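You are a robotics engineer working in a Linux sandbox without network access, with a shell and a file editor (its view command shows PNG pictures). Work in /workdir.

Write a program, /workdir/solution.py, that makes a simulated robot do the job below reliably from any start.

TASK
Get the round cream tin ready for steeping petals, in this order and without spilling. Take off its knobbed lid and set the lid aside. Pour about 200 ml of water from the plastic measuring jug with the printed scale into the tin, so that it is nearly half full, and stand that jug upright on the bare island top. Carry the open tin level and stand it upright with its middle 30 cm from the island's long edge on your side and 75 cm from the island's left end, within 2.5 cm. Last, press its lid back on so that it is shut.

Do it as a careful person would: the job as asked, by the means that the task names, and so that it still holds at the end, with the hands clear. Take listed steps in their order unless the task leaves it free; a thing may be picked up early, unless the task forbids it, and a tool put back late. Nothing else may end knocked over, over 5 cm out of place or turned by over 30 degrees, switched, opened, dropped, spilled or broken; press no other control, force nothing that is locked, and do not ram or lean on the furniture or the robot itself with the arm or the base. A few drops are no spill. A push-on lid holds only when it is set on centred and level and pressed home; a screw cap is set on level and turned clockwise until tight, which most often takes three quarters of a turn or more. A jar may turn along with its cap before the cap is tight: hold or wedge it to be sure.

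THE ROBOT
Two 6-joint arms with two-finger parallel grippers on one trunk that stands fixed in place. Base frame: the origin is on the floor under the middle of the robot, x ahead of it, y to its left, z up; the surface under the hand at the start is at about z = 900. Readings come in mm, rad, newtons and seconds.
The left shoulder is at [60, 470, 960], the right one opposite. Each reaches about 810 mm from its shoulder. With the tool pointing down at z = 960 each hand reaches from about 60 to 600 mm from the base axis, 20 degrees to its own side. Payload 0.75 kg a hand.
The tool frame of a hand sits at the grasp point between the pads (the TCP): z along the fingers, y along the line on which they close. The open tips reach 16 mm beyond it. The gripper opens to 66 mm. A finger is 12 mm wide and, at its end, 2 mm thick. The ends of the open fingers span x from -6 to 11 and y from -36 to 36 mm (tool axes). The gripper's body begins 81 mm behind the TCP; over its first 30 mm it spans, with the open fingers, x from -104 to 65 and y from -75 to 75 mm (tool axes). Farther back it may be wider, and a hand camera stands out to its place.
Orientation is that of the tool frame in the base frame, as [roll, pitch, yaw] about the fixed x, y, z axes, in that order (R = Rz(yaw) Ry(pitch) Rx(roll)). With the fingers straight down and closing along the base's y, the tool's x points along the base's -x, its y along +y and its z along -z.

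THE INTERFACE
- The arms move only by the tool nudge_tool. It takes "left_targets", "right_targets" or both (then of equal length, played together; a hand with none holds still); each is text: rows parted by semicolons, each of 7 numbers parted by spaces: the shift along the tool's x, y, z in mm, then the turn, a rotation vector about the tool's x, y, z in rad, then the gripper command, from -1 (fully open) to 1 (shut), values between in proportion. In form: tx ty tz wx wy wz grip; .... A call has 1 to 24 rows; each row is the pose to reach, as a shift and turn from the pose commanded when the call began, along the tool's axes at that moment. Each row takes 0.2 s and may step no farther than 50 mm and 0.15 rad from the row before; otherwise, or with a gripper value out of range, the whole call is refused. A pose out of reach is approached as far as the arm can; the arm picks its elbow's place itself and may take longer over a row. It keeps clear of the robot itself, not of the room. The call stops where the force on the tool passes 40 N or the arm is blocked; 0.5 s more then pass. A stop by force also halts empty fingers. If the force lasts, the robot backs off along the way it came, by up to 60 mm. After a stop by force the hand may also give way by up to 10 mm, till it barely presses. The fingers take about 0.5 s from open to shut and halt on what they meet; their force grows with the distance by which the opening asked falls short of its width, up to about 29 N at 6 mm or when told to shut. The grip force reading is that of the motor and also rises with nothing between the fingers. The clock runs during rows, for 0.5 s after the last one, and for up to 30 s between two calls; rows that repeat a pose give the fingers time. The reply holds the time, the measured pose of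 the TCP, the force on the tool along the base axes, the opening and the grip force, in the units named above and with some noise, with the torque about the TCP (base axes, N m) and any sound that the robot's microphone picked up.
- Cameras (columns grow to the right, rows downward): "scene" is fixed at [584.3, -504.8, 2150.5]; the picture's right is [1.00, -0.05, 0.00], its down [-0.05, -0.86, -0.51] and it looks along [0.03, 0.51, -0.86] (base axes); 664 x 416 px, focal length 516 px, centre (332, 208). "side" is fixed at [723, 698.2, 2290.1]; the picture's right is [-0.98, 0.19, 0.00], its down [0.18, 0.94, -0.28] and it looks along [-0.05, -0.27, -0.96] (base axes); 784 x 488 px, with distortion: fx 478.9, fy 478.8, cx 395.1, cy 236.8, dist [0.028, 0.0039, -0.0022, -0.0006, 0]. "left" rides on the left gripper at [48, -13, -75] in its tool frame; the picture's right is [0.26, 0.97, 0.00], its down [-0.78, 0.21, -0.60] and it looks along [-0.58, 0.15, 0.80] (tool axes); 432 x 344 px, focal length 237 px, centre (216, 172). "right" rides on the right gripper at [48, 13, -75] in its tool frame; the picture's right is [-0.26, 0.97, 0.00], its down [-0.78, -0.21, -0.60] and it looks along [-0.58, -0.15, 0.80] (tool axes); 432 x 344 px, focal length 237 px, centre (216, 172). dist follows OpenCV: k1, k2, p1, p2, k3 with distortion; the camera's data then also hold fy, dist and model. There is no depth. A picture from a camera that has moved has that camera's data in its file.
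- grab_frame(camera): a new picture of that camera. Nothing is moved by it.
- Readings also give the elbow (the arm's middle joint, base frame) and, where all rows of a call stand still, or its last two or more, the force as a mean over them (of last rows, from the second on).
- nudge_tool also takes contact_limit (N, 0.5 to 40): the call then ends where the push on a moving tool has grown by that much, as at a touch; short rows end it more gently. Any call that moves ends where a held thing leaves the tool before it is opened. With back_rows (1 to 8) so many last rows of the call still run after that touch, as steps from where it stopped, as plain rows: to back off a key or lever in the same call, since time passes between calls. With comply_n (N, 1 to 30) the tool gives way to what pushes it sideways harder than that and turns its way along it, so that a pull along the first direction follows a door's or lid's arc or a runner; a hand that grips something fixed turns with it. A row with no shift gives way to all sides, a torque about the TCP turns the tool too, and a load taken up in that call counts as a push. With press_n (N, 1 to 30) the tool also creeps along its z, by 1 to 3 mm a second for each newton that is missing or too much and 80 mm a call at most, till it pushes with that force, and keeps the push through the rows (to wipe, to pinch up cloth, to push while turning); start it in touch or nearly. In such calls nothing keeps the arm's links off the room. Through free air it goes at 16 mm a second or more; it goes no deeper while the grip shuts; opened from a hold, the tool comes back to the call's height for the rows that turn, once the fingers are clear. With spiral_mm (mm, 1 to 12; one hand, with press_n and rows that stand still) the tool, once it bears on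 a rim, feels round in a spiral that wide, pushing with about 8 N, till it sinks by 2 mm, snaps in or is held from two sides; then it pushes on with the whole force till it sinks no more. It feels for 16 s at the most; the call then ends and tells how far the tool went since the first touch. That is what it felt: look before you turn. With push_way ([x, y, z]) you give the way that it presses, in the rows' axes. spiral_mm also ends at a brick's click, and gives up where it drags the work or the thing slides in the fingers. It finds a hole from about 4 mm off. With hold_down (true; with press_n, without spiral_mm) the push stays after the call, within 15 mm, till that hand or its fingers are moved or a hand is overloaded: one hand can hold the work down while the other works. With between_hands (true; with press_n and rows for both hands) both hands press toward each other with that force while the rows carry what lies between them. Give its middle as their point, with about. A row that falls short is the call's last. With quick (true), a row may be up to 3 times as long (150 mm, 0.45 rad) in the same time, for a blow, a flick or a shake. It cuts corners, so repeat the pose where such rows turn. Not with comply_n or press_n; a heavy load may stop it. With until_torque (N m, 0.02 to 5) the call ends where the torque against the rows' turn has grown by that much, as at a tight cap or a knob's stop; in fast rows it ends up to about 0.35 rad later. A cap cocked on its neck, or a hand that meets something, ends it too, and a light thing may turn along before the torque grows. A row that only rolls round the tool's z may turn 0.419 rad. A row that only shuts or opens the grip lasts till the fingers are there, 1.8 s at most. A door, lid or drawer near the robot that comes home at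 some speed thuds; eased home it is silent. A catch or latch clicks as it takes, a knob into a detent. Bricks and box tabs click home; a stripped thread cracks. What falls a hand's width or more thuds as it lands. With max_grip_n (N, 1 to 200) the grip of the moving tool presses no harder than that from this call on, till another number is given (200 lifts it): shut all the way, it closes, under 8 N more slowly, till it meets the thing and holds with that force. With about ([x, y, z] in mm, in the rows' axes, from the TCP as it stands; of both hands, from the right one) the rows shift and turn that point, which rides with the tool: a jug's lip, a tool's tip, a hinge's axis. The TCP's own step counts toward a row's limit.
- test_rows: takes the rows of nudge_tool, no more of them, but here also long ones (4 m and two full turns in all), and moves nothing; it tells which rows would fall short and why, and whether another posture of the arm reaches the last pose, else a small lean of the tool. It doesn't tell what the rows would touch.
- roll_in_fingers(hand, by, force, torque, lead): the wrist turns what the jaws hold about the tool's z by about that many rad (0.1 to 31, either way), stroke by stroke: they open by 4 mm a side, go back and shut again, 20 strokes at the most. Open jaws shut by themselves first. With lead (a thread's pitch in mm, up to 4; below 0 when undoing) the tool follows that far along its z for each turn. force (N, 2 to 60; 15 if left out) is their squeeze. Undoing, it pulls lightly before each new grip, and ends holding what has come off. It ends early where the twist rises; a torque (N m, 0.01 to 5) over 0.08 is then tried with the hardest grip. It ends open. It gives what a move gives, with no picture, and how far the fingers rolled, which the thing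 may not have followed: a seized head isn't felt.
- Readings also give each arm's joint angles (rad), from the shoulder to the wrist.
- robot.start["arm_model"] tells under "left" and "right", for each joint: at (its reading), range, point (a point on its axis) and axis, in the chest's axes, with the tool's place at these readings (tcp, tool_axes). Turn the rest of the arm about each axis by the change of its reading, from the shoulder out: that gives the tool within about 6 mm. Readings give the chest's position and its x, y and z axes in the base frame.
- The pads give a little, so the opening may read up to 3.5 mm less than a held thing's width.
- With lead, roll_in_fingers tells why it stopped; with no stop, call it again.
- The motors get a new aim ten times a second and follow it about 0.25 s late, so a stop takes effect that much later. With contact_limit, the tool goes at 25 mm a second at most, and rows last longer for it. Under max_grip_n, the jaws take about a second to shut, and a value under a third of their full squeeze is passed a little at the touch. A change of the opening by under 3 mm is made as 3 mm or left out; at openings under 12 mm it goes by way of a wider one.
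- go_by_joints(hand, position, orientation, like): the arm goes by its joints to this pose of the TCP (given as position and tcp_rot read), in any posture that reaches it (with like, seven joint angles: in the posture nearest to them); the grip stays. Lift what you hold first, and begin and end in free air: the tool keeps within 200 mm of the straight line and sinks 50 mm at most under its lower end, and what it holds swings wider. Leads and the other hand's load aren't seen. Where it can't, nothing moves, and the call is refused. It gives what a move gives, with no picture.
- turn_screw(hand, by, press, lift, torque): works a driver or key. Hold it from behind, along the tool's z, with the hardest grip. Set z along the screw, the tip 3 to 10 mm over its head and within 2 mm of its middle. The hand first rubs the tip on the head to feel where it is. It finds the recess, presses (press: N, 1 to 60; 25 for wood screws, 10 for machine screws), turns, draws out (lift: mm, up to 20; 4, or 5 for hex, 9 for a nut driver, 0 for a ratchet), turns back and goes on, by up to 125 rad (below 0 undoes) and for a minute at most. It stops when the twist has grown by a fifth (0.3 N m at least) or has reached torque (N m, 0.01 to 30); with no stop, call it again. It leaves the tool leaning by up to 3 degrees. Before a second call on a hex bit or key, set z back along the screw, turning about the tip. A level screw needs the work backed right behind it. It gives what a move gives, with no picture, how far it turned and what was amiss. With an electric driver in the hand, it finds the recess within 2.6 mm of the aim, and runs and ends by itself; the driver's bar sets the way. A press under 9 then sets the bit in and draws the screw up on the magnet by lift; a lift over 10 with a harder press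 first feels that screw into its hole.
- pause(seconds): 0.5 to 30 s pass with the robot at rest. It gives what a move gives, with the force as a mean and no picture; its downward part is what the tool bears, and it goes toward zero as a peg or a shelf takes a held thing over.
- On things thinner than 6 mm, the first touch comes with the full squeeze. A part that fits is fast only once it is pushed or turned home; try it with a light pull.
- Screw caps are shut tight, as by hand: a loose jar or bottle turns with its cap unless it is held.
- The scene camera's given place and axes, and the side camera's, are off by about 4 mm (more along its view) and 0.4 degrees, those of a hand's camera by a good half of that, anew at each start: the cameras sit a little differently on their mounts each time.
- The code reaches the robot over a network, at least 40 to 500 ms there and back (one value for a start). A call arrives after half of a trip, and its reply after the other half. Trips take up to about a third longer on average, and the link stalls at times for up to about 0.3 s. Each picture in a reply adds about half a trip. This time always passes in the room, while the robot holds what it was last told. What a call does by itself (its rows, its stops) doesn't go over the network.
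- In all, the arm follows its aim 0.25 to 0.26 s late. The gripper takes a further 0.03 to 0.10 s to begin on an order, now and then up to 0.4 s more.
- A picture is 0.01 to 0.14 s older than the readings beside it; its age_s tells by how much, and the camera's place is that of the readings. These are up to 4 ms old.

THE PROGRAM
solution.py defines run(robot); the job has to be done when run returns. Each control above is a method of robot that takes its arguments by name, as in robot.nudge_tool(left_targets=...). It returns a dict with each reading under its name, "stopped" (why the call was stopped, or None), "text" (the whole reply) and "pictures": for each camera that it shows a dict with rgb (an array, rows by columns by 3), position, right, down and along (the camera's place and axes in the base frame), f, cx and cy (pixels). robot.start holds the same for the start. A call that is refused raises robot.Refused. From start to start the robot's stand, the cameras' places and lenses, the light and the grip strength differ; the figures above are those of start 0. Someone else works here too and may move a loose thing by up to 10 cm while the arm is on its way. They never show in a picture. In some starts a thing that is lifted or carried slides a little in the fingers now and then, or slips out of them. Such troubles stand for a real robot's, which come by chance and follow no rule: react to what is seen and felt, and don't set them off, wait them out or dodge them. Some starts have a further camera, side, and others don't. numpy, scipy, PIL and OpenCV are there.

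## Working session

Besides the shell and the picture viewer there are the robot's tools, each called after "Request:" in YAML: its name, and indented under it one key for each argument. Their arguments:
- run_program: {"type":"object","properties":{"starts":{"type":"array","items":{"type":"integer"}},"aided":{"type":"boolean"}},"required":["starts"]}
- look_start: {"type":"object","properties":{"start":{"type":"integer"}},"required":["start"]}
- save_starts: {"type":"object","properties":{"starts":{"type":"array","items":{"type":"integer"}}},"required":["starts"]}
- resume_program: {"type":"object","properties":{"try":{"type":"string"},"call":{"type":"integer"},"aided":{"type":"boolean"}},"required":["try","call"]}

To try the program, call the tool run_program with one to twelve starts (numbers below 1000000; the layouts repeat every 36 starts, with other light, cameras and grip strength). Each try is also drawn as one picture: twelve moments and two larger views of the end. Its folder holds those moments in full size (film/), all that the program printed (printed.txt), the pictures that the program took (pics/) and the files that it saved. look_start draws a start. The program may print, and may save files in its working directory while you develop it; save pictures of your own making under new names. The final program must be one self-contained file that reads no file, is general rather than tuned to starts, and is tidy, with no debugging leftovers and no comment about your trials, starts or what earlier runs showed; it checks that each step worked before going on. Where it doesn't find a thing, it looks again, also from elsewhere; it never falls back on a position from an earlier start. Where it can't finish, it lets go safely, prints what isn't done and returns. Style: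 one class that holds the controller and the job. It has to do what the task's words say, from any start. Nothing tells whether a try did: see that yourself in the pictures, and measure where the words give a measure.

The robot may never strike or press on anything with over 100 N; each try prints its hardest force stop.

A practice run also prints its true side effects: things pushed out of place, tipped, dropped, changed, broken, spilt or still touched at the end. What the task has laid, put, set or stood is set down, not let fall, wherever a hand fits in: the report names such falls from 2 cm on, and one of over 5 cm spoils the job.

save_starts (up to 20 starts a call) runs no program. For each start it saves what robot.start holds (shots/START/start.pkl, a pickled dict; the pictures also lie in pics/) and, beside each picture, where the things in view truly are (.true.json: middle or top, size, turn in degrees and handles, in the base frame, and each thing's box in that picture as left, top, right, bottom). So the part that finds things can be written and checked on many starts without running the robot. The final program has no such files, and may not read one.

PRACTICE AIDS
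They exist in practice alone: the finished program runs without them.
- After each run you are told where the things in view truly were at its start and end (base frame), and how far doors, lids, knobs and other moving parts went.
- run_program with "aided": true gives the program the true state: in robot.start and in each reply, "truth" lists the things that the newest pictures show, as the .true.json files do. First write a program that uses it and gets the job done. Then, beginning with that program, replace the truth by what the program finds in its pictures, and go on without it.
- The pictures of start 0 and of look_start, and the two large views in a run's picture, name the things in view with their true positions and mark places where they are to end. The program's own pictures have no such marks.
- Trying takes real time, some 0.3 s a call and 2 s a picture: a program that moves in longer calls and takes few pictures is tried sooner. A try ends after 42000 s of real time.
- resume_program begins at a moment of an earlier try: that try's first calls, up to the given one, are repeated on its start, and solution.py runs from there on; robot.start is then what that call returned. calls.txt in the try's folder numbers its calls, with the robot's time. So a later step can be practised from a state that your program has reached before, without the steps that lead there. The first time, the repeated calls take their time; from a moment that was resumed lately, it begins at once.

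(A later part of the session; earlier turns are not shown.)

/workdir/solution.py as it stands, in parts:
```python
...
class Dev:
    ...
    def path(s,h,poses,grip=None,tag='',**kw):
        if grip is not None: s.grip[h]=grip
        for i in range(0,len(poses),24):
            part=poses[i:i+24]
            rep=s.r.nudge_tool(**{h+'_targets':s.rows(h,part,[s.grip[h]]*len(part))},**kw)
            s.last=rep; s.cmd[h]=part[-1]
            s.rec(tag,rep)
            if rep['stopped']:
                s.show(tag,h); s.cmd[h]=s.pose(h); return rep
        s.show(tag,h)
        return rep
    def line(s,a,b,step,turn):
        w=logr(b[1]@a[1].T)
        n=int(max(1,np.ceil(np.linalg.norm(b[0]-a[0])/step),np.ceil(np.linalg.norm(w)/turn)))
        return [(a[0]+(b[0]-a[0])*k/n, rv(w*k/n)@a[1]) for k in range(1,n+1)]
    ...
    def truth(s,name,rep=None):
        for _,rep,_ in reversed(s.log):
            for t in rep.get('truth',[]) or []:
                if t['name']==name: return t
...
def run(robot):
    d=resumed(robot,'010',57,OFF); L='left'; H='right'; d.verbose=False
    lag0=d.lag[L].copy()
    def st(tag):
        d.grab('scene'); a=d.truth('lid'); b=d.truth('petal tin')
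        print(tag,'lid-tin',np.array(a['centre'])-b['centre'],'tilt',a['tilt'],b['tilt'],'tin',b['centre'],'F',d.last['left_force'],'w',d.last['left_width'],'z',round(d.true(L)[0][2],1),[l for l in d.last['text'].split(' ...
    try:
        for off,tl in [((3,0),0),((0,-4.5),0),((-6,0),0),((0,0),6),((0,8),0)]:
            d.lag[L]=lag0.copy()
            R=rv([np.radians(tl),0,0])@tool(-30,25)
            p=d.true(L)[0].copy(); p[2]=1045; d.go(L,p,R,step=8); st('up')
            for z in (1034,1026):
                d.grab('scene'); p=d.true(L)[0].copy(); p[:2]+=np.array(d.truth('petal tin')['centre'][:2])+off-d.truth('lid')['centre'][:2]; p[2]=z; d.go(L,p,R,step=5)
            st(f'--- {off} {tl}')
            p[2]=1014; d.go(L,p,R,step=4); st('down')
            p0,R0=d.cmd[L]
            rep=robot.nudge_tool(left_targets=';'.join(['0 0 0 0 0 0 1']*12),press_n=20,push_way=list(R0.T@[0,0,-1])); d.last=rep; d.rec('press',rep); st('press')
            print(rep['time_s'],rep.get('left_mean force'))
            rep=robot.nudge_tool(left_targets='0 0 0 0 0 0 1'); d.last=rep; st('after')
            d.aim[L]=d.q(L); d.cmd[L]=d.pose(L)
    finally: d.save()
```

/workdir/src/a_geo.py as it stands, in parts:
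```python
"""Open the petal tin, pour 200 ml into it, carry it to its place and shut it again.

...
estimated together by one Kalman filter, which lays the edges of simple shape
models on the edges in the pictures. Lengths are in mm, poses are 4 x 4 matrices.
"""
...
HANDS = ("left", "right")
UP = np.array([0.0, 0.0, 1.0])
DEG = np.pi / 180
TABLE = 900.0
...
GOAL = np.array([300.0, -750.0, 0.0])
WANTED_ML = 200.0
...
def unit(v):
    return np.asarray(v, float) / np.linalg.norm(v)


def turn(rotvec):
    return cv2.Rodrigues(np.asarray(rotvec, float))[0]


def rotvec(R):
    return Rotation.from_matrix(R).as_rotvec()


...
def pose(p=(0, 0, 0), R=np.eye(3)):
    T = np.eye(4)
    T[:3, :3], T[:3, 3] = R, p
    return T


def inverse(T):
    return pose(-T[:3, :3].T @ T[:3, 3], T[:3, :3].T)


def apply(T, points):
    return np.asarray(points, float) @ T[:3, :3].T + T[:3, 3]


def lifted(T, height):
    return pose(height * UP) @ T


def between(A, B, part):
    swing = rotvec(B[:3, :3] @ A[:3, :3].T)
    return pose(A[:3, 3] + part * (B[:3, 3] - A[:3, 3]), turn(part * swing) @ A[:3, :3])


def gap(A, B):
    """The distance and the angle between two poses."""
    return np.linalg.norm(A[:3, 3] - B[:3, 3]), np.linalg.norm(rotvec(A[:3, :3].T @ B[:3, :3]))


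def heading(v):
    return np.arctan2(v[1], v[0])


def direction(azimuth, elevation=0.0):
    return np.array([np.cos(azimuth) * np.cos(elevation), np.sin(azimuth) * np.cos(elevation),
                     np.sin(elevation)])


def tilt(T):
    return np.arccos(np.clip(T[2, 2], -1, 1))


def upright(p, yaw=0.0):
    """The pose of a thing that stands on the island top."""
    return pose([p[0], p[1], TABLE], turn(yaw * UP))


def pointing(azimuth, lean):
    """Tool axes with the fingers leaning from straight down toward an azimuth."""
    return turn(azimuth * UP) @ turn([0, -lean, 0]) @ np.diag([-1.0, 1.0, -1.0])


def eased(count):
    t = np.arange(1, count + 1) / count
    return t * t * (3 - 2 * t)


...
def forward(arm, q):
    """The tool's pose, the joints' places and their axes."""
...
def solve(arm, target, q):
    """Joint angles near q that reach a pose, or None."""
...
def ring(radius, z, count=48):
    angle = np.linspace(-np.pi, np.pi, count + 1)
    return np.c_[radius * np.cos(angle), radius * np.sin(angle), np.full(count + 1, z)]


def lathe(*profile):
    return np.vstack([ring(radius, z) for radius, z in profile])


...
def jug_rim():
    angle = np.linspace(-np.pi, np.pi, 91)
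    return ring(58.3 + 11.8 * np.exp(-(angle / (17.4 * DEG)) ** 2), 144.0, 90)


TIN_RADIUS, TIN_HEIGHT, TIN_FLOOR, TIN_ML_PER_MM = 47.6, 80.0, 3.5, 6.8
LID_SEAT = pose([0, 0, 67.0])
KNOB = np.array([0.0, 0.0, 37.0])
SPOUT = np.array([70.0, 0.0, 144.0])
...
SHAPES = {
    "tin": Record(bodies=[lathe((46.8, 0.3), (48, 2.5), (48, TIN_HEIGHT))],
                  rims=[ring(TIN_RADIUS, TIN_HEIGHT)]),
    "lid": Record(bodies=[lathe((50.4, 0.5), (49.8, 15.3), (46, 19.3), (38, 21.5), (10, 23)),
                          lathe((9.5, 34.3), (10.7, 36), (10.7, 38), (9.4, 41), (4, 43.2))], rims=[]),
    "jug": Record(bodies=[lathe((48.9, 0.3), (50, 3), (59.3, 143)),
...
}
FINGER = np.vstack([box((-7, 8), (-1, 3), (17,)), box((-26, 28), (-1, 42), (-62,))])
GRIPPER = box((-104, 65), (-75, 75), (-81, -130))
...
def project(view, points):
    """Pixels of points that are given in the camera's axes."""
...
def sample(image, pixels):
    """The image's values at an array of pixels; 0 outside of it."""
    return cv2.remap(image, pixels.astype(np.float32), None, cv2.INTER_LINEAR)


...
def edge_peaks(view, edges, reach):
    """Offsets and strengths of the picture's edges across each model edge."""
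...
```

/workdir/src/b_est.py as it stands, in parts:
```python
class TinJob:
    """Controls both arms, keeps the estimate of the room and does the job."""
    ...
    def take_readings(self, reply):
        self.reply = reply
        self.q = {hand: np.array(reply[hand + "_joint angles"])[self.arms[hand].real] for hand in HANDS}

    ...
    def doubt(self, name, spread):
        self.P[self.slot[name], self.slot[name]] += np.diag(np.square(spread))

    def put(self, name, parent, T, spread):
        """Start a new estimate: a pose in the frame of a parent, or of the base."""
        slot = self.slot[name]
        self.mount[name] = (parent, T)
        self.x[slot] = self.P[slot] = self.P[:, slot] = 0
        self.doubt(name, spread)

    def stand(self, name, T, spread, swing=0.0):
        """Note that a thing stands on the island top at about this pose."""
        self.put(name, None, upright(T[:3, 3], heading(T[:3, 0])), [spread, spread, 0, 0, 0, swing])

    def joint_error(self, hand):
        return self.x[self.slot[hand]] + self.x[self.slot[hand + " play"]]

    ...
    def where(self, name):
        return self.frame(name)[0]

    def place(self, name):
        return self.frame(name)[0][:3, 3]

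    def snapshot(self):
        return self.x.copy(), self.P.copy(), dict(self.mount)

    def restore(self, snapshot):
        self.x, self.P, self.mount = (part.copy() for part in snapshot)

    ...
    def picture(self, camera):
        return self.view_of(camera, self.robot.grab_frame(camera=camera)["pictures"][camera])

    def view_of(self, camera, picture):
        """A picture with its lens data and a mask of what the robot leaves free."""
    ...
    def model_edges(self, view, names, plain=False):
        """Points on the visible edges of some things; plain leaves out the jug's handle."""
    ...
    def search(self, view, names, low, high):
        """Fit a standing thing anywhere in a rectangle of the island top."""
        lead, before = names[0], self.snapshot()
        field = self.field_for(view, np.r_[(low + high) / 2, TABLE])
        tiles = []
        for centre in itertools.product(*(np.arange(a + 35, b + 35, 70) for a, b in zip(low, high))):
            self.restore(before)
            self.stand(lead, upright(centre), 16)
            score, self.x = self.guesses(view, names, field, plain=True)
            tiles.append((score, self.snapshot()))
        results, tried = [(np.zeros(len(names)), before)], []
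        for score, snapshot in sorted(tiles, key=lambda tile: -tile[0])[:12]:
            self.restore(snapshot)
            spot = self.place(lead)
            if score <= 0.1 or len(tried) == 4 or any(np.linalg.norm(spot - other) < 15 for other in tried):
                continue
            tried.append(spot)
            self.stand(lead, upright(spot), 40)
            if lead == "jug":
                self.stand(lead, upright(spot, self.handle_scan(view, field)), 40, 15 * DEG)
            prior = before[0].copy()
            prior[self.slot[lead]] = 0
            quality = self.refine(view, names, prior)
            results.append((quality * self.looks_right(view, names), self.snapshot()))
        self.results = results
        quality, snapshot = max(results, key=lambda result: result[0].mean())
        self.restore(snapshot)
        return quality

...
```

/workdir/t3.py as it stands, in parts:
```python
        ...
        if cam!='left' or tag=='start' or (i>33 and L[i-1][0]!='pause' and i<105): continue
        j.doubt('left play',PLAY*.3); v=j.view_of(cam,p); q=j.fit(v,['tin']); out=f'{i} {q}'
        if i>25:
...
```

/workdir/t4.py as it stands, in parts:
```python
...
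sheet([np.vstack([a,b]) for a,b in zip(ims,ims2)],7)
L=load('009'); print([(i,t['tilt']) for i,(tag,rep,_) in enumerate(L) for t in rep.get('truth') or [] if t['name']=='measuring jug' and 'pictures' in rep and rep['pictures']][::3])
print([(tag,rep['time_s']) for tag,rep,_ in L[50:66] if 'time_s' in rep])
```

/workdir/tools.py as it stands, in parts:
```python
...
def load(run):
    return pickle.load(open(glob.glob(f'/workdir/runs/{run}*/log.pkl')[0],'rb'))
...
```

```bash
cd /workdir && cat > src/const.py <<'EOF'
def wall_strip(view, T, radius, half_angle, heights):
    """The colours of a vessel's far inner wall, by height; T is its pose in the camera's axes."""
    angle = heading(-inverse(T)[:3, 3]) + np.linspace(-half_angle, half_angle, 41)
    r = radius(heights)[:, None]
    pixels = project(view, apply(T, np.dstack([r * np.cos(angle), r * np.sin(angle), heights[:, None] + 0 * angle])))
    return np.log(sample(view.rgb, pixels) + 10)


def water_line(strip, heights):
    """Where a wall strip, from the top down, turns bluer: that height and the step's size."""
    sums, k = np.cumsum(strip[..., 2] - strip[..., 0], 0), 6
    steps = np.median(sums[2 * k:] - 2 * sums[k:-k] + sums[:-2 * k], 1) / k
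    return heights[k + steps.argmax()] - 0.25, steps.max()


def jug_radius(z):
    return 47.8 + 0.066 * z


def jug_holds(tipped, level=144.0):
    """The ml in the jug under a level, or under its lip when it is tipped."""
    z = np.arange(2.5, 144)
    r = jug_radius(z)
    edge = np.clip((62 - (level - z) / np.tan(max(tipped, 1e-6))) / r, -1, 1)
    return np.sum(r * r * (np.arccos(edge) - edge * np.sqrt(1 - edge * edge))) / 1000


def tip_that_leaves(ml):
    angles = np.arange(95, 9, -1) * DEG
    return np.interp(ml, [jug_holds(angle) for angle in angles], angles)


# ---------------------------------------------------------------- the robot

PLAY = np.array([0.1, 0.25, 0.25, 0.3, 0.3, 0.3]) * DEG      # joint error that changes with each move
EDGE_NOISE = 1.0
GOOD_FIT = 0.55
LAG = np.array([[-0.2, -1.9, -0.6, -0.3, -0.35, -0.25], [0.2, 0.5, 0.4, 0.3, 0.35, 0.25]]) * DEG
WORK_AREA = np.array([270.0, -600.0]), np.array([690.0, 660.0])
HAND_BALLS = np.array([[0, 26, -5, 22], [0, -26, -5, 22], [0, 45, -48, 32], [0, -45, -48, 32], [0, 50, -96, 34],
                       [0, -50, -96, 34], [45, 0, -88, 30], [-72, 0, -100, 40], [0, 0, -140, 45.0]])
BALLS = {"tin": np.array([[0, 0, 35, 64.0]]), "lid": np.array([[0, 0, 0, 54.0]]),
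         "jug": np.array([[0, 0, 45, 68], [0, 0, 110, 74], [-90, 0, 110, 30], [-90, 0, 55, 28.0]])}


EOF
cat > src/c_move.py <<'EOF'
    def fits(self, view, names):
        """Take in a picture if it shows the things about where they are thought to be."""
        before = self.snapshot()
        quality = self.fit(view, names).mean()
        change = self.x - before[0]
        if quality > GOOD_FIT and change @ np.linalg.solve(before[1] + 1e-9 * np.eye(len(change)), change) < 40:
            return True
        self.restore(before)
        return False

    def spots(self, view, names, low, high):
        """Take in a picture if it shows a standing thing within a rectangle."""
        before = self.snapshot()
        if self.search(view, names, low, high).mean() > GOOD_FIT + 0.05:
            return True
        self.restore(before)
        return False

    def sees(self, view, names):
        """As fits, but the thing may have been moved a little on the island top."""
        near = self.place(names[0])[:2]
        return self.fits(view, names) or self.spots(view, names, near - 140, near + 140)

    def find(self, hand, names):
        """Look for a standing thing with the fixed cameras, then from over the island."""
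        if any(self.spots(self.picture(camera), names, *WORK_AREA) for camera in self.fixed):
            return
        for y in self.arms[hand].points[1, 1] * np.array([0.4, -0.1, 0.9, -0.5]):
            middle = np.array([450, y, TABLE])
            if self.look(hand, middle + ring(130, 0), elevations=(70, 55), distances=(430,)):
                views = (self.picture(camera) for camera in (hand, *self.fixed))
                if any(self.spots(view, names, *WORK_AREA) for view in views):
                    return
        raise RuntimeError(f"the {names[0]} was not found")

    def study(self, hand, names, sides, elevation=55, distance=250):
        """Look at a standing thing from some sides; this also calibrates the arm."""
        for _ in range(3):
            seen = 0
            for side in sides:
                points = np.vstack([apply(self.where(name), body) for name in names for body in SHAPES[name].bodies])
                if self.look(hand, points[::5], (side, side - 15, side + 15), (elevation,), (distance,)):
                    if not self.sees(self.picture(hand), names):
                        break
                    seen += 1
            else:
                if seen:
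                    return
            self.find(hand, names)
        raise RuntimeError(f"the {names[0]} could not be made out from near by")

    # -------------------------------------------------------------- moving

    def setup_motion(self):
        self.aim = dict(self.q)
        self.home = dict(self.q)
        self.grip = dict.fromkeys(HANDS, -1.0)
        self.held = dict.fromkeys(HANDS)
        self.lag = {hand: LAG.copy() for hand in HANDS}
        self.sounds = ""

    def call(self, control, **arguments):
        before = self.q
        self.take_readings(getattr(self.robot, control)(**arguments))
        self.sounds += " ".join(line for line in self.reply["text"].splitlines() if line.startswith("heard"))
        for hand in HANDS:
            slot, kept = self.slot[hand + " play"], np.exp(-np.abs(self.q[hand] - before[hand]).max() / 0.3)
            self.x[slot] *= kept
            self.P[slot] *= kept
            self.P[:, slot] *= kept
            self.doubt(hand + " play", PLAY * np.sqrt(1 - kept * kept))

    def rest(self, hand):
        """Command the pose that the arm has, so that the command is known again."""
        self.aim[hand] = self.q[hand]
        self.call("go_by_joints", hand=hand, position=self.reply[hand + "_position"],
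                  orientation=self.reply[hand + "_tcp_rot"], like=self.reply[hand + "_joint angles"])

    def send(self, hand, aims, **options):
        """Command a series of joint angles as rows; tell whether all of them ran."""
        arm, steps = self.arms[hand], [self.aim[hand]]
        for aim in aims:
            distance, angle = gap(forward(arm, steps[-1])[0], forward(arm, aim)[0])
            steps += list(np.linspace(steps[-1], aim, 2 + int(max(distance / 45, angle / 0.135)))[1:])
        for first in range(1, len(steps), 24):
            batch, back = steps[first:first + 24], inverse(forward(arm, self.aim[hand])[0])
            rows = [back @ forward(arm, aim)[0] for aim in batch]
            text = "; ".join(" ".join(f"{v:.4f}" for v in (*T[:3, 3], *rotvec(T[:3, :3]), self.grip[hand])) for T in rows)
            self.call("nudge_tool", **{hand + "_targets": text}, **options)
            self.aim[hand] = batch[-1]
            if self.reply["stopped"]:
                self.rest(hand)
                return False
        return True

    def follow(self, hand, path, hold=1, touching=False):
        """Run through true joint angles, leading each joint by the lag of its friction."""
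        path = np.vstack([self.q[hand], np.array(path) - self.joint_error(hand)])
        lead, way = np.tile(self.aim[hand] - path[0], (len(path), 1)), np.full(6, -1)
        for k, joint in itertools.product(range(len(path)), range(6)):
            ahead = path[k:, joint] - path[k, joint]
            ahead = ahead[np.abs(ahead) > 0.15 * DEG]
            if len(ahead):
                way[joint] = ahead[0] > 0
                lead[k:, joint] = self.lag[hand][way[joint], joint]
        aims = np.where(way < 0, path[0], path) + lead
        done = self.send(hand, [*aims, *[aims[-1]] * hold])
        self.note(hand, path, way, touching, done)
        if done and not touching:
            for joint in np.flatnonzero((way >= 0) & (np.ptp(path[-6:], axis=0) > 0.4 * DEG)):
                miss = path[-1, joint] - self.q[hand][joint]
                self.lag[hand][way[joint], joint] += 0.4 * np.clip(miss, -0.5 * DEG, 0.5 * DEG)
        return done

    def note(self, *_):
        pass

    def true_angles(self, hand):
        return self.q[hand] + self.joint_error(hand)

    def joint_path(self, hand, poses, q):
        """Joint angles along a series of tool poses, or None if one is out of reach."""
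        path = []
        for T in poses:
            q = solve(self.arms[hand], T, q)
            if q is None:
                return None
            path.append(q)
        return path

    def trace(self, hand, poses, **options):
        path = self.joint_path(hand, poses, self.true_angles(hand))
        if path is None:
            raise RuntimeError(f"the {hand} hand can't reach {np.round(poses[-1][:3, 3])}")
        return self.follow(hand, path, **options)

    def go(self, hand, target, pace=15.0, **options):
        """Move in a straight line, by at most pace mm a row."""
        here = self.where(hand)
        distance, angle = gap(here, target)
        count = 1 + int(1.5 * max(distance, 200 * angle) / pace)
        return self.trace(hand, [between(here, target, part) for part in eased(count)], **options)

    def settle(self, hand, target, tolerance):
        for _ in range(3):
            if gap(self.where(hand), target)[0] > tolerance:
                self.go(hand, target, 6)

    def posture(self, hand, target):
        """Joint angles for a pose with the elbow up and the wrist bent, or None."""
        arm, seed = self.arms[hand], self.home[hand].copy()
        seed[[0, 3]] = heading(target[:3, 3] - arm.points[1]), 0
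        axes = forward(arm, seed)[0][:3, :3].T @ target[:3, :3]
        seed[5] = (seed[5] + np.arctan2(axes[1, 0] - axes[0, 1], axes[0, 0] + axes[1, 1]) + np.pi) % (2 * np.pi) - np.pi
        q = solve(arm, target, np.clip(seed, *arm.range.T))
        fine = q is not None and q[4] > 0.3 and abs(q[3]) < 2 and np.abs(q[:, None] - arm.range).min() > 0.12
        return q if fine else None

    def arm_balls(self, hand, q):
        """Balls (x, y, z, radius) that cover an arm, its hand and what that holds."""
        T, joints, _ = forward(self.arms[hand], q)
        forearm = np.c_[np.linspace(joints[2], joints[4], 5), np.full(5, 45)]
        balls = [np.c_[apply(T, HAND_BALLS[:, :3]), HAND_BALLS[:, 3]], forearm]
        if self.held[hand]:
            balls.append(self.thing_balls(self.held[hand], T @ self.in_hand(hand)))
        return np.vstack(balls)

    @staticmethod
    def thing_balls(name, T):
        return np.c_[apply(T, BALLS[name][:, :3]), BALLS[name][:, 3]]

    def obstacles(self, hand, but=()):
        other = HANDS[hand == "left"]
        things = [name for name in BALLS if name in self.mount and name not in (*but, *self.held.values())]
        return np.vstack([self.arm_balls(other, self.true_angles(other))]
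                         + [self.thing_balls(name, self.where(name)) for name in things])

    def clearance(self, hand, q, obstacles):
        """The arm's least distance from obstacles and from the clutter on the island."""
        balls = self.arm_balls(hand, q)
        apart = np.linalg.norm(balls[:, None, :3] - obstacles[:, :3], axis=2) - balls[:, 3:] - obstacles[:, 3]
        return min(apart.min(), (balls[:, 2] - balls[:, 3]).min() - TABLE - 60)

    def travel(self, hand, goal):
        """Swing the arm to these joint angles, over whatever is in the way."""
        arm, obstacles = self.arms[hand], self.obstacles(hand)
        for _ in range(2):
            start, routes = self.true_angles(hand), []
            wanted = min(25, *(self.clearance(hand, q, obstacles) - 3 for q in (start, goal)))
            for rise, back in ((0, 0), (60, 0), (120, 0), (80, 80), (180, 60), (100, 160)):
                stops = [start, goal]
                if rise:
                    ends = [forward(arm, q)[0] for q in stops]
                    vias = [solve(arm, pose(rise * UP - back * direction(q[0])) @ T, q) for T, q in zip(ends, stops)]
                    if any(via is None for via in vias):
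                        continue
                    stops = [start, *vias, goal]
                lengths = np.r_[0, np.cumsum(np.abs(np.diff(stops, axis=0)) @ [500, 450, 350, 100, 150, 120] + 1)]
                along = eased(2 + int(lengths[-1] / 40)) * lengths[-1]
                path = np.transpose([np.interp(along, lengths, joint) for joint in np.transpose(stops)])
                routes.append((min(self.clearance(hand, q, obstacles) for q in path), path))
                if routes[-1][0] >= wanted:
                    break
            if self.follow(hand, max(routes, key=lambda route: route[0])[1]):
                return
        raise RuntimeError(f"the {hand} arm is blocked")

    def park(self, hand):
        shoulder = self.arms[hand].points[1]
        azimuth = -np.sign(shoulder[1]) * 30 * DEG
        self.travel(hand, self.posture(hand, pose(shoulder + 300 * direction(azimuth) + 220 * UP, pointing(azimuth, 0.2))))

    def look(self, hand, points, sides=(0, -25, 25), elevations=(55,), distances=(250,), avoid=None):
        """Bring a hand's camera to see some points; sides are counted from the shoulder's."""
        middle = (points.min(0) + points.max(0)) / 2
        toward = heading(self.arms[hand].points[1] - middle)
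        obstacles = self.obstacles(hand) if avoid is None else np.vstack([self.obstacles(hand), avoid])
        view, mount = self.open_view[hand], self.mount[hand + " camera"][1]
        options = []
        for rank, (distance, elevation, side) in enumerate(itertools.product(distances, elevations, sides)):
            ray = -direction(toward + side * DEG, elevation * DEG)
            across = unit(np.cross(ray, UP))
            for spin in np.arange(0, 360, 20) * DEG:
                axes = np.c_[across, np.cross(ray, across), ray] @ turn(spin * UP) @ turn([-0.25, 0, 0])
                camera = pose(middle - distance * ray, axes)
                hidden = 1 - sample(view.free, project(view, apply(inverse(camera), points))[None]).mean()
                tool = camera @ inverse(mount)
                options.append((10 * hidden + 0.1 * rank + 0.3 * gap(tool, self.where(hand))[1], tool))
        for _, tool in sorted(options, key=lambda option: option[0])[:120]:
            q = self.posture(hand, tool)
            if q is not None and self.clearance(hand, q, obstacles) > 20:
                self.grip[hand] = -1.0
                self.travel(hand, q)
                return True
        return False

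    # ------------------------------------------------------------- gripping

    def fingers(self, hand, opening):
        """Set the opening in mm, 0 to grip; tell the width that comes of it."""
        self.grip[hand] = 1 - opening / 33
        self.send(hand, [self.aim[hand]] * 4)
        return self.reply[hand + "_width"]

    def in_hand(self, hand):
        return inverse(self.where(hand)) @ self.where(self.held[hand])

    def tool_for(self, hand, T):
        """The tool pose at which the held thing has this pose."""
        return T @ inverse(self.in_hand(hand))

    def pick(self, hand, names, name, grasp, opening, widths):
        """Grip a standing thing, with a fresh look at it before each part of the way in."""
        for _ in range(5):
            planned = self.place(name)
            q = self.posture(hand, grasp() @ pose([0, 0, -75]))
            if q is None:
                raise RuntimeError(f"the {name} is out of the {hand} hand's reach")
            self.travel(hand, q)
            for back in (35, 0):
                if not self.sees(self.picture(hand), names) or np.linalg.norm(self.place(name) - planned) > 20:
                    break
                self.grip[hand] = 1 - opening / 33
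                target = grasp() @ pose([0, 0, -back])
                self.go(hand, target, 10)
                self.settle(hand, target, 2.5 if back else 3.5)
            else:
                if widths[0] < self.fingers(hand, 0) < widths[1]:
                    self.held[hand] = name
                    self.put(name, hand, self.in_hand(hand), [3] * 3 + [3 * DEG] * 3)
                    return
                self.fingers(hand, opening)
            self.go(hand, self.where(hand) @ pose([0, 0, -60]))
            self.study(hand, names, (0,))
        raise RuntimeError(f"the {name} could not be gripped")

    def holds(self, hand):
        return self.reply[hand + "_width"] > 2

    def check_grip(self, hand, cameras):
        """See how the held thing lies in the fingers now; tell whether it is still there."""
        name = self.held[hand]
        if not self.holds(hand):
            return False
        self.doubt(name, [1] * 3 + [1 * DEG] * 3)
        for camera in cameras:
            view = self.picture(camera)
            if not self.fits(view, [name]):
                before = self.snapshot()
                self.doubt(name, [6] * 3 + [6 * DEG] * 3)
                if not self.fits(view, [name]):
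                    self.restore(before)
        return True

    def release(self, hand, opening):
        """Let go of the held thing, which stands on the island, and draw the hand back."""
        name = self.held[hand]
        self.stand(name, self.where(name), 5, 4 * DEG * (name == "jug"))
        self.held[hand] = None
        self.fingers(hand, opening)
        self.go(hand, self.where(hand) @ pose([0, 0, -75]))

    def set_down(self, hand, T, opening):
        for height, pace in ((12, 10), (-4, 5)):
            self.go(hand, self.tool_for(hand, lifted(T, height)), pace, touching=height < 0)
        self.release(hand, opening)

EOF
cat > src/d_job.py <<'EOF'
    # ---------------------------------------------------------- the island

    def bare_map(self, view, reference=None):
        """A view from above, 4 mm a pixel: its points, which are seen, and which look like bare top."""
        x, y = np.meshgrid(np.arange(0, 800, 4.0), np.arange(-500, 1600, 4.0), indexing="ij")
        points = np.dstack([x, y, np.full(x.shape, TABLE)])
        local = apply(inverse(self.where(view.camera)), points)
        pixels = project(view, local)
        seen = (sample(view.free, pixels) > 0.99) & (local[..., 2] > 50) & (np.linalg.norm(local, axis=2) < 750)
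        colour = np.log(sample(cv2.GaussianBlur(view.rgb, None, 1.0), pixels) + 10)
        if reference is None:
            away = np.linalg.norm(points - self.place("tin"), axis=2)
            reference = np.median(colour[seen & (away > 80) & (away < 170)], 0)
        colour -= reference
        brightness = colour.mean(2)
        bare = seen & (np.abs(colour - brightness[..., None]).max(2) < 0.07) & (brightness > -0.6) & (brightness < 0.3)
        return Record(points=points, seen=seen, bare=bare, reference=reference)

    @staticmethod
    def border(top, within, azimuth):
        """The line across a direction at which bare top ends: its score and its distance."""
        along = ((top.points[within] @ direction(azimuth) + 2000) / 4).astype(int)
        count, bare = (np.convolve(np.bincount(along, w, 1100), np.ones(8)) for w in (None, top.bare[within]))
        share = bare / (count + 80)
        scores = (share[:-8] - share[8:]) * np.sqrt(np.minimum(count[:-8], count[8:]))
        return scores.max(), 4 * (scores.argmax() + 1) - 2000.0

    def measure_island(self):
        """Follow the near edge from the tin to the left end, and note the bare top on the way."""
        self.tops, spot, yaw, reference = [], self.place("tin") + [-60, 140, 0], 0.0, None
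        for _ in range(5):
            if not self.look("left", spot + ring(130, 0), (180, 150, -150, 0, 40, -40, 90, -90), (80,), (380,)):
                break
            view = self.picture("left")
            top = self.bare_map(view, reference)
            reference = top.reference
            self.tops.append(top)
            near = top.seen & (top.points[..., 0] < spot[0] + 60)
            (score, edge), yaw = max((self.border(top, near, a + np.pi), a) for a in np.arange(-15, 15, 0.5) * DEG)
            inward = top.points @ direction(yaw) + edge
            ending, end = self.border(top, top.seen & (inward > 10) & (inward < 230), yaw + np.pi / 2)
            self.trace_note = (score, edge, yaw, ending, end)
            if score > 8 and ending > 10:
                self.stand("island", upright(turn(yaw * UP) @ [-edge, end, 0], yaw), 8, 1.5 * DEG)
                if self.fits(view, ["island"]):
                    return
            spot = spot + 300 * direction(yaw + np.pi / 2)
        raise RuntimeError("the island's near left corner was not found")

    def goal(self):
        return apply(self.where("island"), GOAL)

    def free_spot(self, near):
        """A bare place for the lid, near a point and out of the way of the other things."""
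        points = self.tops[0].points
        bare = np.any([top.bare for top in self.tops], 0)
        room = 4 * cv2.distanceTransform(bare.astype(np.uint8), cv2.DIST_L2, 5)
        cost = np.linalg.norm(points - near, axis=2) + 20 * np.maximum(80 - room, 0)
        for point in (*np.linspace(self.place("tin"), self.goal(), 5), self.place("jug")):
            cost += 10 * np.maximum(200 - np.linalg.norm(points - point, axis=2), 0)
        return points.reshape(-1, 3)[cost.argmin()]

    # -------------------------------------------------------------- the job

    def from_above(self, point):
        """The left tool at a point, leaning away from the shoulder."""
        return pose(point, pointing(heading(point - self.arms["left"].points[1]), 25 * DEG))

    def knob_grasp(self):
        return self.from_above(apply(self.where("lid"), KNOB + 5 * UP))

    def turned_like_arm(self, name, point):
        """A round thing's upright pose at a point, turned as the left arm turns on the way there."""
        shoulder, T = self.arms["left"].points[1], self.where(name)
        yaw = heading(T[:3, 0]) + heading(point - shoulder) - heading(T[:3, 3] - shoulder)
        return upright(point, yaw)

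    def survey(self):
        self.open_view = {hand: self.view_of(hand, self.robot.start["pictures"][hand]) for hand in HANDS}
        for hand in HANDS:
            self.rest(hand)
        self.put("lid", "tin", LID_SEAT, [0] * 6)
        self.find("left", ["tin", "lid"])
        self.find("right", ["jug"])
        self.study("left", ["tin", "lid"], (0, 45, -45), 50)
        self.measure_island()

    def take_off_lid(self):
        self.pick("left", ["tin", "lid"], "lid", self.knob_grasp, 50, (14, 26))
        self.go("left", lifted(self.where("left"), 45), 6)
        self.check_grip("left", ["left"])
        spot = self.turned_like_arm("lid", self.free_spot(self.place("tin") + [-30, 230, 0]))
        self.go("left", self.tool_for("left", lifted(spot, 90)))
        self.check_grip("left", ["left"])
        self.set_down("left", spot, 50)
        self.stand("tin", self.where("tin"), 4)
        self.sees(self.picture("left"), ["lid"])

    def handle_grasp(self):
        return self.where("jug") @ pose([-95.5, 2, 92], pointing(-90 * DEG, 63 * DEG))

    def pouring_pose(self, azimuth, tipped):
        """The tipped jug with its spout toward the tin, as low as tin and island allow."""
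        R, tin = turn(azimuth * UP) @ turn([0, tipped, 0]), self.place("tin")
        back = np.interp(tipped / DEG, [0, 25, 45, 60], [85, 60, 28, 20])
        T = pose(tin - back * direction(azimuth) - R @ SPOUT, R)
        skin = apply(T, JUG_SKIN) - tin
        floor = np.interp(np.linalg.norm(skin[:, :2], axis=1), [52, 62], [TIN_HEIGHT + 12, 25])
        return lifted(T, (floor - skin[:, 2]).max())

    def plan_pour(self, grip):
        """The way the spout is to point, and the arm's joint angles as the jug tips."""
        natural = heading(self.place("tin") - self.arms["right"].points[1]) + 70 * DEG
        for azimuth in natural + np.array([0, -15, 15, -30, 30, -45, 45]) * DEG:
            poses = [self.pouring_pose(azimuth, tipped) @ inverse(grip) for tipped in np.arange(0, 91, 15) * DEG]
            q = self.posture("right", poses[0])
            path = None if q is None else self.joint_path("right", poses, q)
            if path:
                return azimuth, path
        raise RuntimeError("the jug can't be tipped over the tin")

    def tip(self, azimuth, to, pace, hold=1):
        """Tip the jug about its spout, by at most pace degrees a row."""
        now, here = self.tipped(), self.where("right")
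        parts = eased(1 + int(1.5 * abs(to - now) / DEG / pace))
        start = self.tool_for("right", self.pouring_pose(azimuth, now))
        poses = [between(here @ inverse(start), np.eye(4), min(1, 2 * part))
                 @ self.tool_for("right", self.pouring_pose(azimuth, now + part * (to - now))) for part in parts]
        self.trace("right", poses, hold=hold)

    def tipped(self):
        R = self.where("jug")
        return np.arctan2(-R[2, 0], R[2, 2])

    def tin_wall(self, view):
        T = inverse(self.where(view.camera)) @ self.where("tin")
        return wall_strip(view, T, lambda z: 0 * z + TIN_RADIUS - 0.6, 50 * DEG, np.arange(70, 0, -0.5))

    def watch_pour(self, dry):
        """Follow tin and jug in a new picture; tell the ml in the tin, or None."""
        view = self.picture("left")
        self.doubt("left play", 0.3 * PLAY)
        self.doubt("jug", [0.7] * 3 + [0.4 * DEG] * 3)
        seen = self.fits(view, ["tin"])
        self.fits(view, ["jug"])
        level, step = water_line(self.tin_wall(view) - dry, np.arange(70, 0, -0.5))
        self.trace_note = (seen, level, step, self.tipped() / DEG)
        return (level - TIN_FLOOR) * TIN_ML_PER_MM if seen and step > 0.03 and level > 9 else None

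    def gauge_jug(self):
        """The ml in the standing jug, read from the edge of its water."""
        view, heights = self.picture("right"), np.arange(110, 10, -0.5)
        self.sees(view, ["jug"])
        strip = wall_strip(view, inverse(self.where(view.camera)) @ self.where("jug"), jug_radius, 30 * DEG, heights)
        level, step = water_line(strip, heights)
        self.trace_note = (level, step)
        return jug_holds(0, level + 1)

    def pour(self):
        self.study("right", ["tin"], (0,), 55, 280)
        self.study("right", ["jug"], (60, -30), 55, 290)
        self.study("right", ["jug"], (20,), 66, 290)
        filled = self.gauge_jug()
        azimuth, path = self.plan_pour(inverse(self.handle_grasp()) @ self.where("jug"))
        swept = np.vstack([self.arm_balls("right", q) for q in path]
                          + [self.thing_balls("jug", self.pouring_pose(azimuth, a * DEG)) for a in (0, 40, 80)])
        tin = apply(self.where("tin"), SHAPES["tin"].bodies[0][::4])
        lip = apply(self.pouring_pose(azimuth, 60 * DEG), SHAPES["jug"].rims[0][20:71:4])
        if not self.look("left", np.vstack([tin, lip]), (30, 15, 45, 0, 60), (50,), (240, 270), swept):
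            raise RuntimeError("the left camera can't be brought to watch the tin")
        view = self.picture("left")
        self.sees(view, ["tin"])
        dry = self.tin_wall(view)

        self.pick("right", ["jug"], "jug", self.handle_grasp, 27, (5, 16))
        stood = upright(self.place("jug"), heading(self.where("jug")[:3, 0]))
        self.go("right", lifted(self.where("right"), 45), 8)
        self.doubt("jug", [4] * 3 + [5 * DEG] * 3)
        self.check_grip("right", self.fixed)
        self.go("right", self.tool_for("right", self.pouring_pose(azimuth, 0)), 12)
        self.tip(azimuth, min(40 * DEG, tip_that_leaves(filled) - 15 * DEG), 5)
        self.check_grip("right", ["left", *self.fixed])
        poured = 0.0
        for wanted in (20, 90, 150, 185, WANTED_ML, WANTED_ML, WANTED_ML):
            self.tip(azimuth, max(tip_that_leaves(filled - wanted), self.tipped() + 0.3 * DEG), 2, hold=10)
            seen = self.watch_pour(dry)
            poured = filled - jug_holds(self.tipped()) if seen is None else seen
            if seen is not None:
                filled = seen + jug_holds(self.tipped())
            if poured > WANTED_ML - 10:
                break
        self.tip(azimuth, self.tipped() - 15 * DEG, 8, hold=14)
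        self.watch_pour(dry)
        self.tip(azimuth, 0, 6)
        self.go("right", self.tool_for("right", lifted(stood, 30)), 12)
        self.check_grip("right", self.fixed)
        self.watch_pour(dry)
        self.set_down("right", stood, 27)
        self.study("right", ["jug"], (20,), 66, 290)
        self.gauge_jug()
        self.park("right")

    def wall_grasp(self):
        tin = self.place("tin")
        side = direction(heading(tin - self.arms["left"].points[1]) + np.pi / 2)
        return pose(tin + (TIN_RADIUS - 0.3) * side + 66 * UP, self.from_above(tin)[:3, :3])

    def carry_tin(self):
        self.pick("left", ["tin"], "tin", self.wall_grasp, 33, (2, 9))
        self.go("left", lifted(self.where("left"), 28), 6)
        self.check_grip("left", ["left"])
        spot = self.turned_like_arm("tin", self.goal())
        self.go("left", self.tool_for("left", lifted(spot, 25)), 12)
        self.check_grip("left", ["left"])
        self.set_down("left", spot, 33)
        self.study("left", ["tin"], (0,))

    def shut_tin(self):
        self.pick("left", ["lid"], "lid", self.knob_grasp, 50, (14, 26))
        self.go("left", lifted(self.where("left"), 110))
        self.check_grip("left", ["left"])
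        seat = lambda: lifted(self.turned_like_arm("lid", self.place("tin")), TIN_HEIGHT)
        self.go("left", self.tool_for("left", lifted(seat(), 20)))
        points = apply(self.where("tin"), lathe((50, 0), (50, 125)))
        self.look("right", points, (0, -15, 15, -30, 30), (30, 40), (290, 340))
        for height in (20, 14):
            self.sees(self.picture("right"), ["tin"])
            self.check_grip("left", ["right", "left"])
            self.go("left", self.tool_for("left", lifted(seat(), height)), 6)
        self.checkpoint("hover")
        self.hook_lid()

    def checkpoint(self, name):
        pass

    def hook_lid(self):
        rim = lifted(self.turned_like_arm("lid", self.place("tin")), TIN_HEIGHT)
        away = direction(heading(self.place("tin") - self.arms["left"].points[1]))
        for offset, lean, height in ((6, 7, 11), (6, 7, 1), (-4, 7, 0), (-3, 0, -7), (-3, 0, -16)):
            T = pose(rim[:3, 3] + offset * away + height * UP, turn(lean * DEG * np.cross(UP, away)) @ rim[:3, :3])
            self.go("left", self.tool_for("left", T), 4, touching=height < 5)
        self.sounds = ""
        down = -self.where("left")[2, :3]
        self.call("nudge_tool", left_targets="; ".join(["0 0 0 0 0 0 1"] * 12), press_n=25, push_way=down.tolist())
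        self.rest("left")
        self.held["left"] = None
        self.stand("tin", self.where("tin"), 5)
        self.put("lid", "tin", LID_SEAT, [0] * 6)
        self.fingers("left", 50)
        self.go("left", lifted(self.where("left"), 70))
        self.sees(self.picture("right"), ["tin", "lid"])
        for hand in HANDS:
            self.park(hand)


EOF
sed -i 's/^TIN_RADIUS, TIN_HEIGHT, TIN_FLOOR, TIN_ML_PER_MM = .*/TIN_RADIUS, TIN_HEIGHT, TIN_FLOOR, TIN_ML_PER_MM = 47.6, 80.0, 2.5, 6.9/' src/a_geo.py
python3 - <<'EOF'
s=open('/workdir/src/a_geo.py').read()
s=s.replace('FINGER = np.vstack','JUG_SKIN = np.vstack([lathe(*((49.8 + 0.066 * z, z) for z in range(0, 144, 8))), jug_rim()])\nFINGER = np.vstack')
open('/workdir/src/a_geo.py','w').write(s)
s=open('/workdir/src/b_est.py').read()
s=s.replace('np.linalg.norm(spot - other) < 15','np.linalg.norm(spot - other) < 35')
open('/workdir/src/b_est.py','w').write(s)
EOF
cat > src/harness.py <<'EOF'
# ======================= dev harness =======================
import pickle, traceback, time, glob, os
np.set_printoptions(precision=1, suppress=True, linewidth=170)
def overlay(j,view,names,size=300):
    im=view.rgb[:,:,::-1].astype(np.uint8)
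    e=j.model_edges(view,names) if all(n in j.mount for n in names) else Record(pixels=[])
    if not len(e.pixels): lo=np.zeros(2); sc=size/max(im.shape[:2])
    else:
        lo=e.pixels.min(0)-12; hi=e.pixels.max(0)+12; sc=size/(hi-lo).max()
    im=cv2.warpAffine(im,np.array([[sc,0,-lo[0]*sc],[0,sc,-lo[1]*sc]]),(size,size),flags=cv2.INTER_CUBIC)
    if len(e.pixels):
        o,s=edge_peaks(view,e,3); g=(s*np.exp(-.5*(o/.7)**2)).max(1)
        for p,k in zip((e.pixels-lo)*sc,g): cv2.circle(im,(int(p[0]*16),int(p[1]*16)),18,(0,200,0) if k>.4 else(255,0,255),-1,cv2.LINE_AA,4)
    return im
class Spy:
    def __init__(s,robot): s.robot=robot; s.start=robot.start; s.Refused=robot.Refused; s.n=0; s.truth={}; s.log=[]; s.keep(robot.start)
    def keep(s,rep):
        for t in rep.get('truth') or []: s.truth[t['name']]=(s.n,t)
    def __getattr__(s,name):
        def f(**kw):
            s.n+=1; rep=getattr(s.robot,name)(**kw); s.keep(rep); s.log.append((name,kw,rep))
            if 'text' in rep:
                ex=[l for l in rep['text'].split('\n') if l.startswith('heard')]
                if rep.get('stopped') or ex: print(f'  !! call {s.n} {name}',rep.get('stopped'),ex)
            return rep
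        return f
TN={'tin':('petal tin',[0,0,40]),'lid':('lid',[0,0,21]),'jug':('measuring jug',[-15,0,72.5])}
class Dev(TinJob):
    def __init__(s,robot):
        s.seen=0; s.moves=[]; s.states={}; s.sights=[]; super().__init__(robot)
    def state(s): return pickle.dumps({k:v for k,v in s.__dict__.items() if k not in('robot','states','moves','sights','tops','open_view')})
    def checkpoint(s,name):
        n=max(i+1 for i,l in enumerate(s.robot.log) if l[0]!='grab_frame')+s.robot.n-len(s.robot.log) if s.robot.log else 0
        s.states[name]=(n,s.state()); print(f'== {name} call {n} t={s.reply["time_s"]}')
    def vs(s,name):
        if name not in TN or name not in s.mount: return ''
        n,t=s.robot.truth.get(TN[name][0],(-9,None)); T=s.where(name); c=apply(T,TN[name][1])
        return f'{name} {c} tilt {tilt(T)/DEG:.1f}'+(f' yaw {heading(T[:3,0])/DEG:.0f}' if name=='jug' else '')+(f' ERR {c-t["centre"]} tilt {t["tilt"]}' if n==s.robot.n else '')
    def tell(s,kind,view,names,ok,before):
        s.seen+=1; print(f'  #{s.seen} c{s.robot.n} {kind} {view.camera[:-7]} {"ok" if ok else "NO"} q={np.round(s.quality*100).astype(int)} shown={s.shown:.2f}',s.vs(names[0]))
        im=s.over; cv2.putText(im,f'{s.seen} {view.camera[:-7]} {"ok" if ok else "NO"} {s.quality.mean():.2f}',(4,16),0,.55,(0,255,255) if ok else (0,0,255),2); cv2.imwrite(f'o{s.seen:03d}.jpg',im)
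        s.sights.append((s.seen,s.robot.n,kind,view.camera[:-7],names,before))
    def snap(s,view,names,q):
        s.quality=q; s.over=overlay(s,view,names); s.shown=s.model_edges(view,names).shown if all(n in s.mount for n in names) else 0; return q
    def fit(s,view,names): return s.snap(view,names,super().fit(view,names))
    def search(s,view,names,*a): return s.snap(view,names,super().search(view,names,*a))
    def lite(s): return pickle.dumps({k:getattr(s,k) for k in('x','P','mount','q','reply','held')})
    def fits(s,view,names,*a,**k): b=s.lite(); ok=super().fits(view,names,*a,**k); s.tell('fit',view,names,ok,b); return ok
    def spots(s,view,names,*a): b=s.lite(); ok=super().spots(view,names,*a); s.tell('search',view,names,ok,b); return ok
    def follow(s,hand,path,*a,**k):
        r=super().follow(hand,path,*a,**k); T=forward(s.arms[hand],path[-1])[0]; H=s.where(hand)
        print(f'c{s.robot.n} {hand} {H[:3,3]} err {H[:3,3]-T[:3,3]} {gap(H,T)[1]/DEG:.1f}deg F {np.array(s.reply[hand+"_force"])} w {s.reply[hand+"_width"]}'); return r
    def note(s,hand,path,way,touching,done): s.moves.append((hand,path,way.copy(),touching,done,s.aim[hand],s.q[hand],s.held[hand]))
    def fingers(s,hand,o): w=super().fingers(hand,o); print(f'c{s.robot.n} fingers {hand} {o} -> {w}'); return w
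    def watch_pour(s,*a): r=super().watch_pour(*a); print('  POUR',r,np.array(s.trace_note[:2]+(100*s.trace_note[2],)+s.trace_note[3:]),'spout',apply(s.where('jug'),SPOUT)-s.place('tin')); return r
    def gauge_jug(s,*a): r=super().gauge_jug(*a); print('  JUG',r,s.trace_note); return r
    def border(s,*a): return TinJob.border(*a)
    def bare_map(s,view,*a):
        t=super().bare_map(view,*a); cv2.imwrite(f'top{s.robot.n}.png',(t.seen*90+t.bare*160).astype(np.uint8)); return t
    def measure_island(s):
        try: super().measure_island()
        finally: print('  ISLAND',s.trace_note)
        print('  corner',s.place('island'),heading(s.where('island')[:3,0])/DEG,'goal',s.goal())
STEPS=['survey','take_off_lid','pour','carry_tin','shut_tin']
RESUME=None
def run(robot):
    spy=Spy(robot); steps=STEPS
    if RESUME:
        d=pickle.load(open(glob.glob(f'/workdir/runs/{RESUME[0]}_*/dev.pkl')[0],'rb')); now=robot.start; spy.start=d['start']; j=Dev(spy)
        spy.n,st=d['states'][RESUME[1]]; j.__dict__.update(pickle.loads(st)); j.take_readings(now); j.tops=d['tops']; j.open_view=d['open_view']; steps=RESUME[2]
    else: j=Dev(spy)
    t0=time.time()
    try:
        for step in steps: j.checkpoint(step); getattr(j,step)()
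    except Exception: traceback.print_exc(); print(traceback.format_exc()[-600:])
    finally:
        print('offsets',j.x[j.slot['left']]/DEG,j.x[j.slot['right']]/DEG,'real',round(time.time()-t0))
        pickle.dump(dict(start=spy.start,states=j.states,moves=j.moves,sights=j.sights,tops=getattr(j,'tops',None),open_view=getattr(j,'open_view',None),log=spy.log,first=spy.n-len(spy.log)),open('dev.pkl','wb'))
EOF
cat > mk.sh <<'EOF'
#!/bin/bash
cd /workdir/src && cat a_geo.py const.py b_est.py c_move.py d_job.py harness.py "$@" > /workdir/solution.py && python3 -m py_compile /workdir/solution.py
EOF
./mk.sh && python3 - <<'EOF'
import sys; sys.path.insert(0,'/workdir')
import solution as S, numpy as np
print([round(S.jug_holds(a*S.DEG)) for a in (0,50,61,65,71,79)], S.jug_holds(0,45), S.tip_that_leaves(330)/S.DEG)
EOF
```

```text
[1238, 561, 311, 231, 127, 27] 329.1014876443838 60.1388689057196
```

Request:
run_program:
  starts: [0]
  aided: true

```text
start 0: the program ran to its end; ended at 93 s after 57 calls; force stops 0; side effects: none; picture: runs/013_start0/film.png
truly, at the start (base frame, mm): petal tin middle [410.0, 70.0, 940.0], turned -90.0 degrees; measuring jug middle [410.0, -165.0, 972.0], turned -90.0 degrees; island top top [710.0, 350.0, 900.0], turned -90.0 degrees; lid middle [410.0, 70.0, 988.0], turned -90.0 degrees; rose petal middle [336.0, -574.0, 903.0], turned -19.0 degrees; rose middle [420.0, -566.0, 926.0], turned -106.0 degrees; short rose middle [468.0, -473.0, 932.0], turned -130.0 degrees; stem offcut middle [356.0, -620.0, 902.0], turned 175.0 degrees; rose middle [442.0, -566.0, 925.0], turned -119.0 degrees; rose middle [476.0, -580.0, 942.0], turned -130.0 degrees; rose middle [446.0, -602.0, 920.0], turned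 -133.0 degrees; rose middle [488.0, -620.0, 929.0], turned -131.0 degrees; rose leaf middle [444.0, -689.0, 902.0], turned -101.0 degrees; rose middle [505.0, -615.0, 928.0], turned -138.0 degrees; rose leaf middle [547.0, -622.0, 901.0], turned -46.0 degrees; rose leaf middle [569.0, -610.0, 901.0], turned -23.0 degrees
truly, at the end (base frame, mm): petal tin middle [410.0, 70.0, 940.0], turned -90.0 degrees; measuring jug middle [410.0, -165.0, 972.0], turned -90.0 degrees; island top top [710.0, 350.0, 900.0], turned -90.0 degrees; lid middle [410.0, 70.0, 988.0], turned -90.0 degrees; rose petal middle [336.0, -574.0, 903.0], turned -19.0 degrees; stem offcut middle [530.0, 13.0, 903.0], turned 59.0 degrees; rose middle [420.0, -566.0, 926.0], turned -106.0 degrees; rose leaf middle [572.0, 60.0, 901.0], turned -27.0 degrees; short rose middle [468.0, -473.0, 932.0], turned -130.0 degrees; stem offcut middle [356.0, -620.0, 902.0], turned 175.0 degrees; rose middle [442.0, -566.0, 925.0], turned -119.0 degrees; rose middle [476.0, -580.0, 942.0], turned -130.0 degrees; rose middle [446.0, -602.0, 920.0], turned -133.0 degrees; rose leaf middle [540.0, 337.0, 901.0], turned 76.0 degrees; rose middle [488.0, -620.0, 929.0], turned -131.0 degrees; rose petal middle [568.0, -84.0, 903.0], turned 19.0 degrees
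truly, parts that move: kitchen scale tare button slides from 0 (shut) to 2 (open) mm: -0 at the start, -0 to -0 on the way, -0 at the end
411.3  71.3 940. ] tilt 0.0 ERR [1.3 1.3 0. ] tilt 0
c46 left [ 400.5   81.2 1037.2] err [-0.9 -1.2 -3.6] 0.2deg F [ 4.  -5.1  6.8] w 50.0
c47 left [ 400.6   82.7 1036.7] err [-0.9  0.3 -4.1] 0.5deg F [ 0.1 -1.7 -8.8] w 50.0
c48 left [ 400.8   82.5 1039.4] err [-0.7  0.1 -1.4] 0.3deg F [-1.9  2.  -9.7] w 50.0
  #20 c49 fit left NO q=[ 7 98] shown=0.59 tin [411.3  71.3 940. ] tilt 0.0 ERR [1.3 1.3 0. ] tilt 0
  #21 c49 search left NO q=[ 7 98] shown=0.59 tin [411.3  71.3 940. ] tilt 0.0 ERR [1.3 1.3 0. ] tilt 0
c50 left [ 383.5  103.6 1093.1] err [-0.4  1.1 -1.3] 0.2deg F [ 0.8 -1.  -8.4] w 50.0
c51 left [ 362.2  134.7 1098.6] err [0.5 0.2 1.4] 0.1deg F [-12.9  11.1 -10.1] w 66.0
  #22 c52 fit left ok q=[98 96] shown=0.99 tin [411.3  71.4 940. ] tilt 0.0 ERR [1.3 1.4 0. ] tilt 0
c53 left [ 390.    96.1 1079.5] err [-0.3  1.   2.5] 0.1deg F [ 2.8 -2.3  7.5] w 66.0
  #23 c54 fit left NO q=[ 7 99] shown=0.62 tin [411.3  71.4 940. ] tilt 0.0 ERR [1.3 1.4 0. ] tilt 0
  #24 c54 search left NO q=[ 7 99] shown=0.62 tin [411.3  71.4 940. ] tilt 0.0 ERR [1.3 1.4 0. ] tilt 0
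c55 left [ 372.6  115.1 1133.9] err [ 0.1 -0.5  0.2] 0.2deg F [ 0.7 -0.6 -8.8] w 66.0
c56 left [ 360.8  133.6 1097.8] err [-1.  -0.9  0.5] 0.3deg F [-1.  -0.2  2.7] w 66.0
  #25 c57 fit left ok q=[98 96] shown=0.99 tin [411.3  71.4 940. ] tilt 0.0 ERR [1.3 1.4 0. ] tilt 0
Traceback (most recent call last):
  File "solution.py", line 1199, in run
    for step in steps: j.checkpoint(step); getattr(j,step)()
                                           ~~~~~~~~~~~~~~~^^
  File "solution.py", line 959, in take_off_lid
    self.pick("left", ["tin", "lid"], "lid", self.knob_grasp, 50, (14, 26))
    ~~~~~~~~~^^^^^^^^^^^^^^^^^^^^^^^^^^^^^^^^^^^^^^^^^^^^^^^^^^^^^^^^^^^^^^
  File "solution.py", line 838, in pick
    raise RuntimeError(f"the {name} could not be gripped")
RuntimeError: the lid could not be gripped
Traceback (most recent call last):
  File "solution.py", line 1199, in run
    for step in steps: j.checkpoint(step); getattr(j,step)()
                                           ~~~~~~~~~~~~~~~^^
  File "solution.py", line 959, in take_off_lid
    self.pick("left", ["tin", "lid"], "lid", self.knob_grasp, 50, (14, 26))
    ~~~~~~~~~^^^^^^^^^^^^^^^^^^^^^^^^^^^^^^^^^^^^^^^^^^^^^^^^^^^^^^^^^^^^^^
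  File "solution.py", line 838, in pick
    raise RuntimeError(f"the {name} could not be gripped")
RuntimeError: the lid could not be gripped

offsets [-0.8 -0.1  0.1  1.6  0.9 -2.8] [0. 0. 0. 0. 0. 0.] real 86
```

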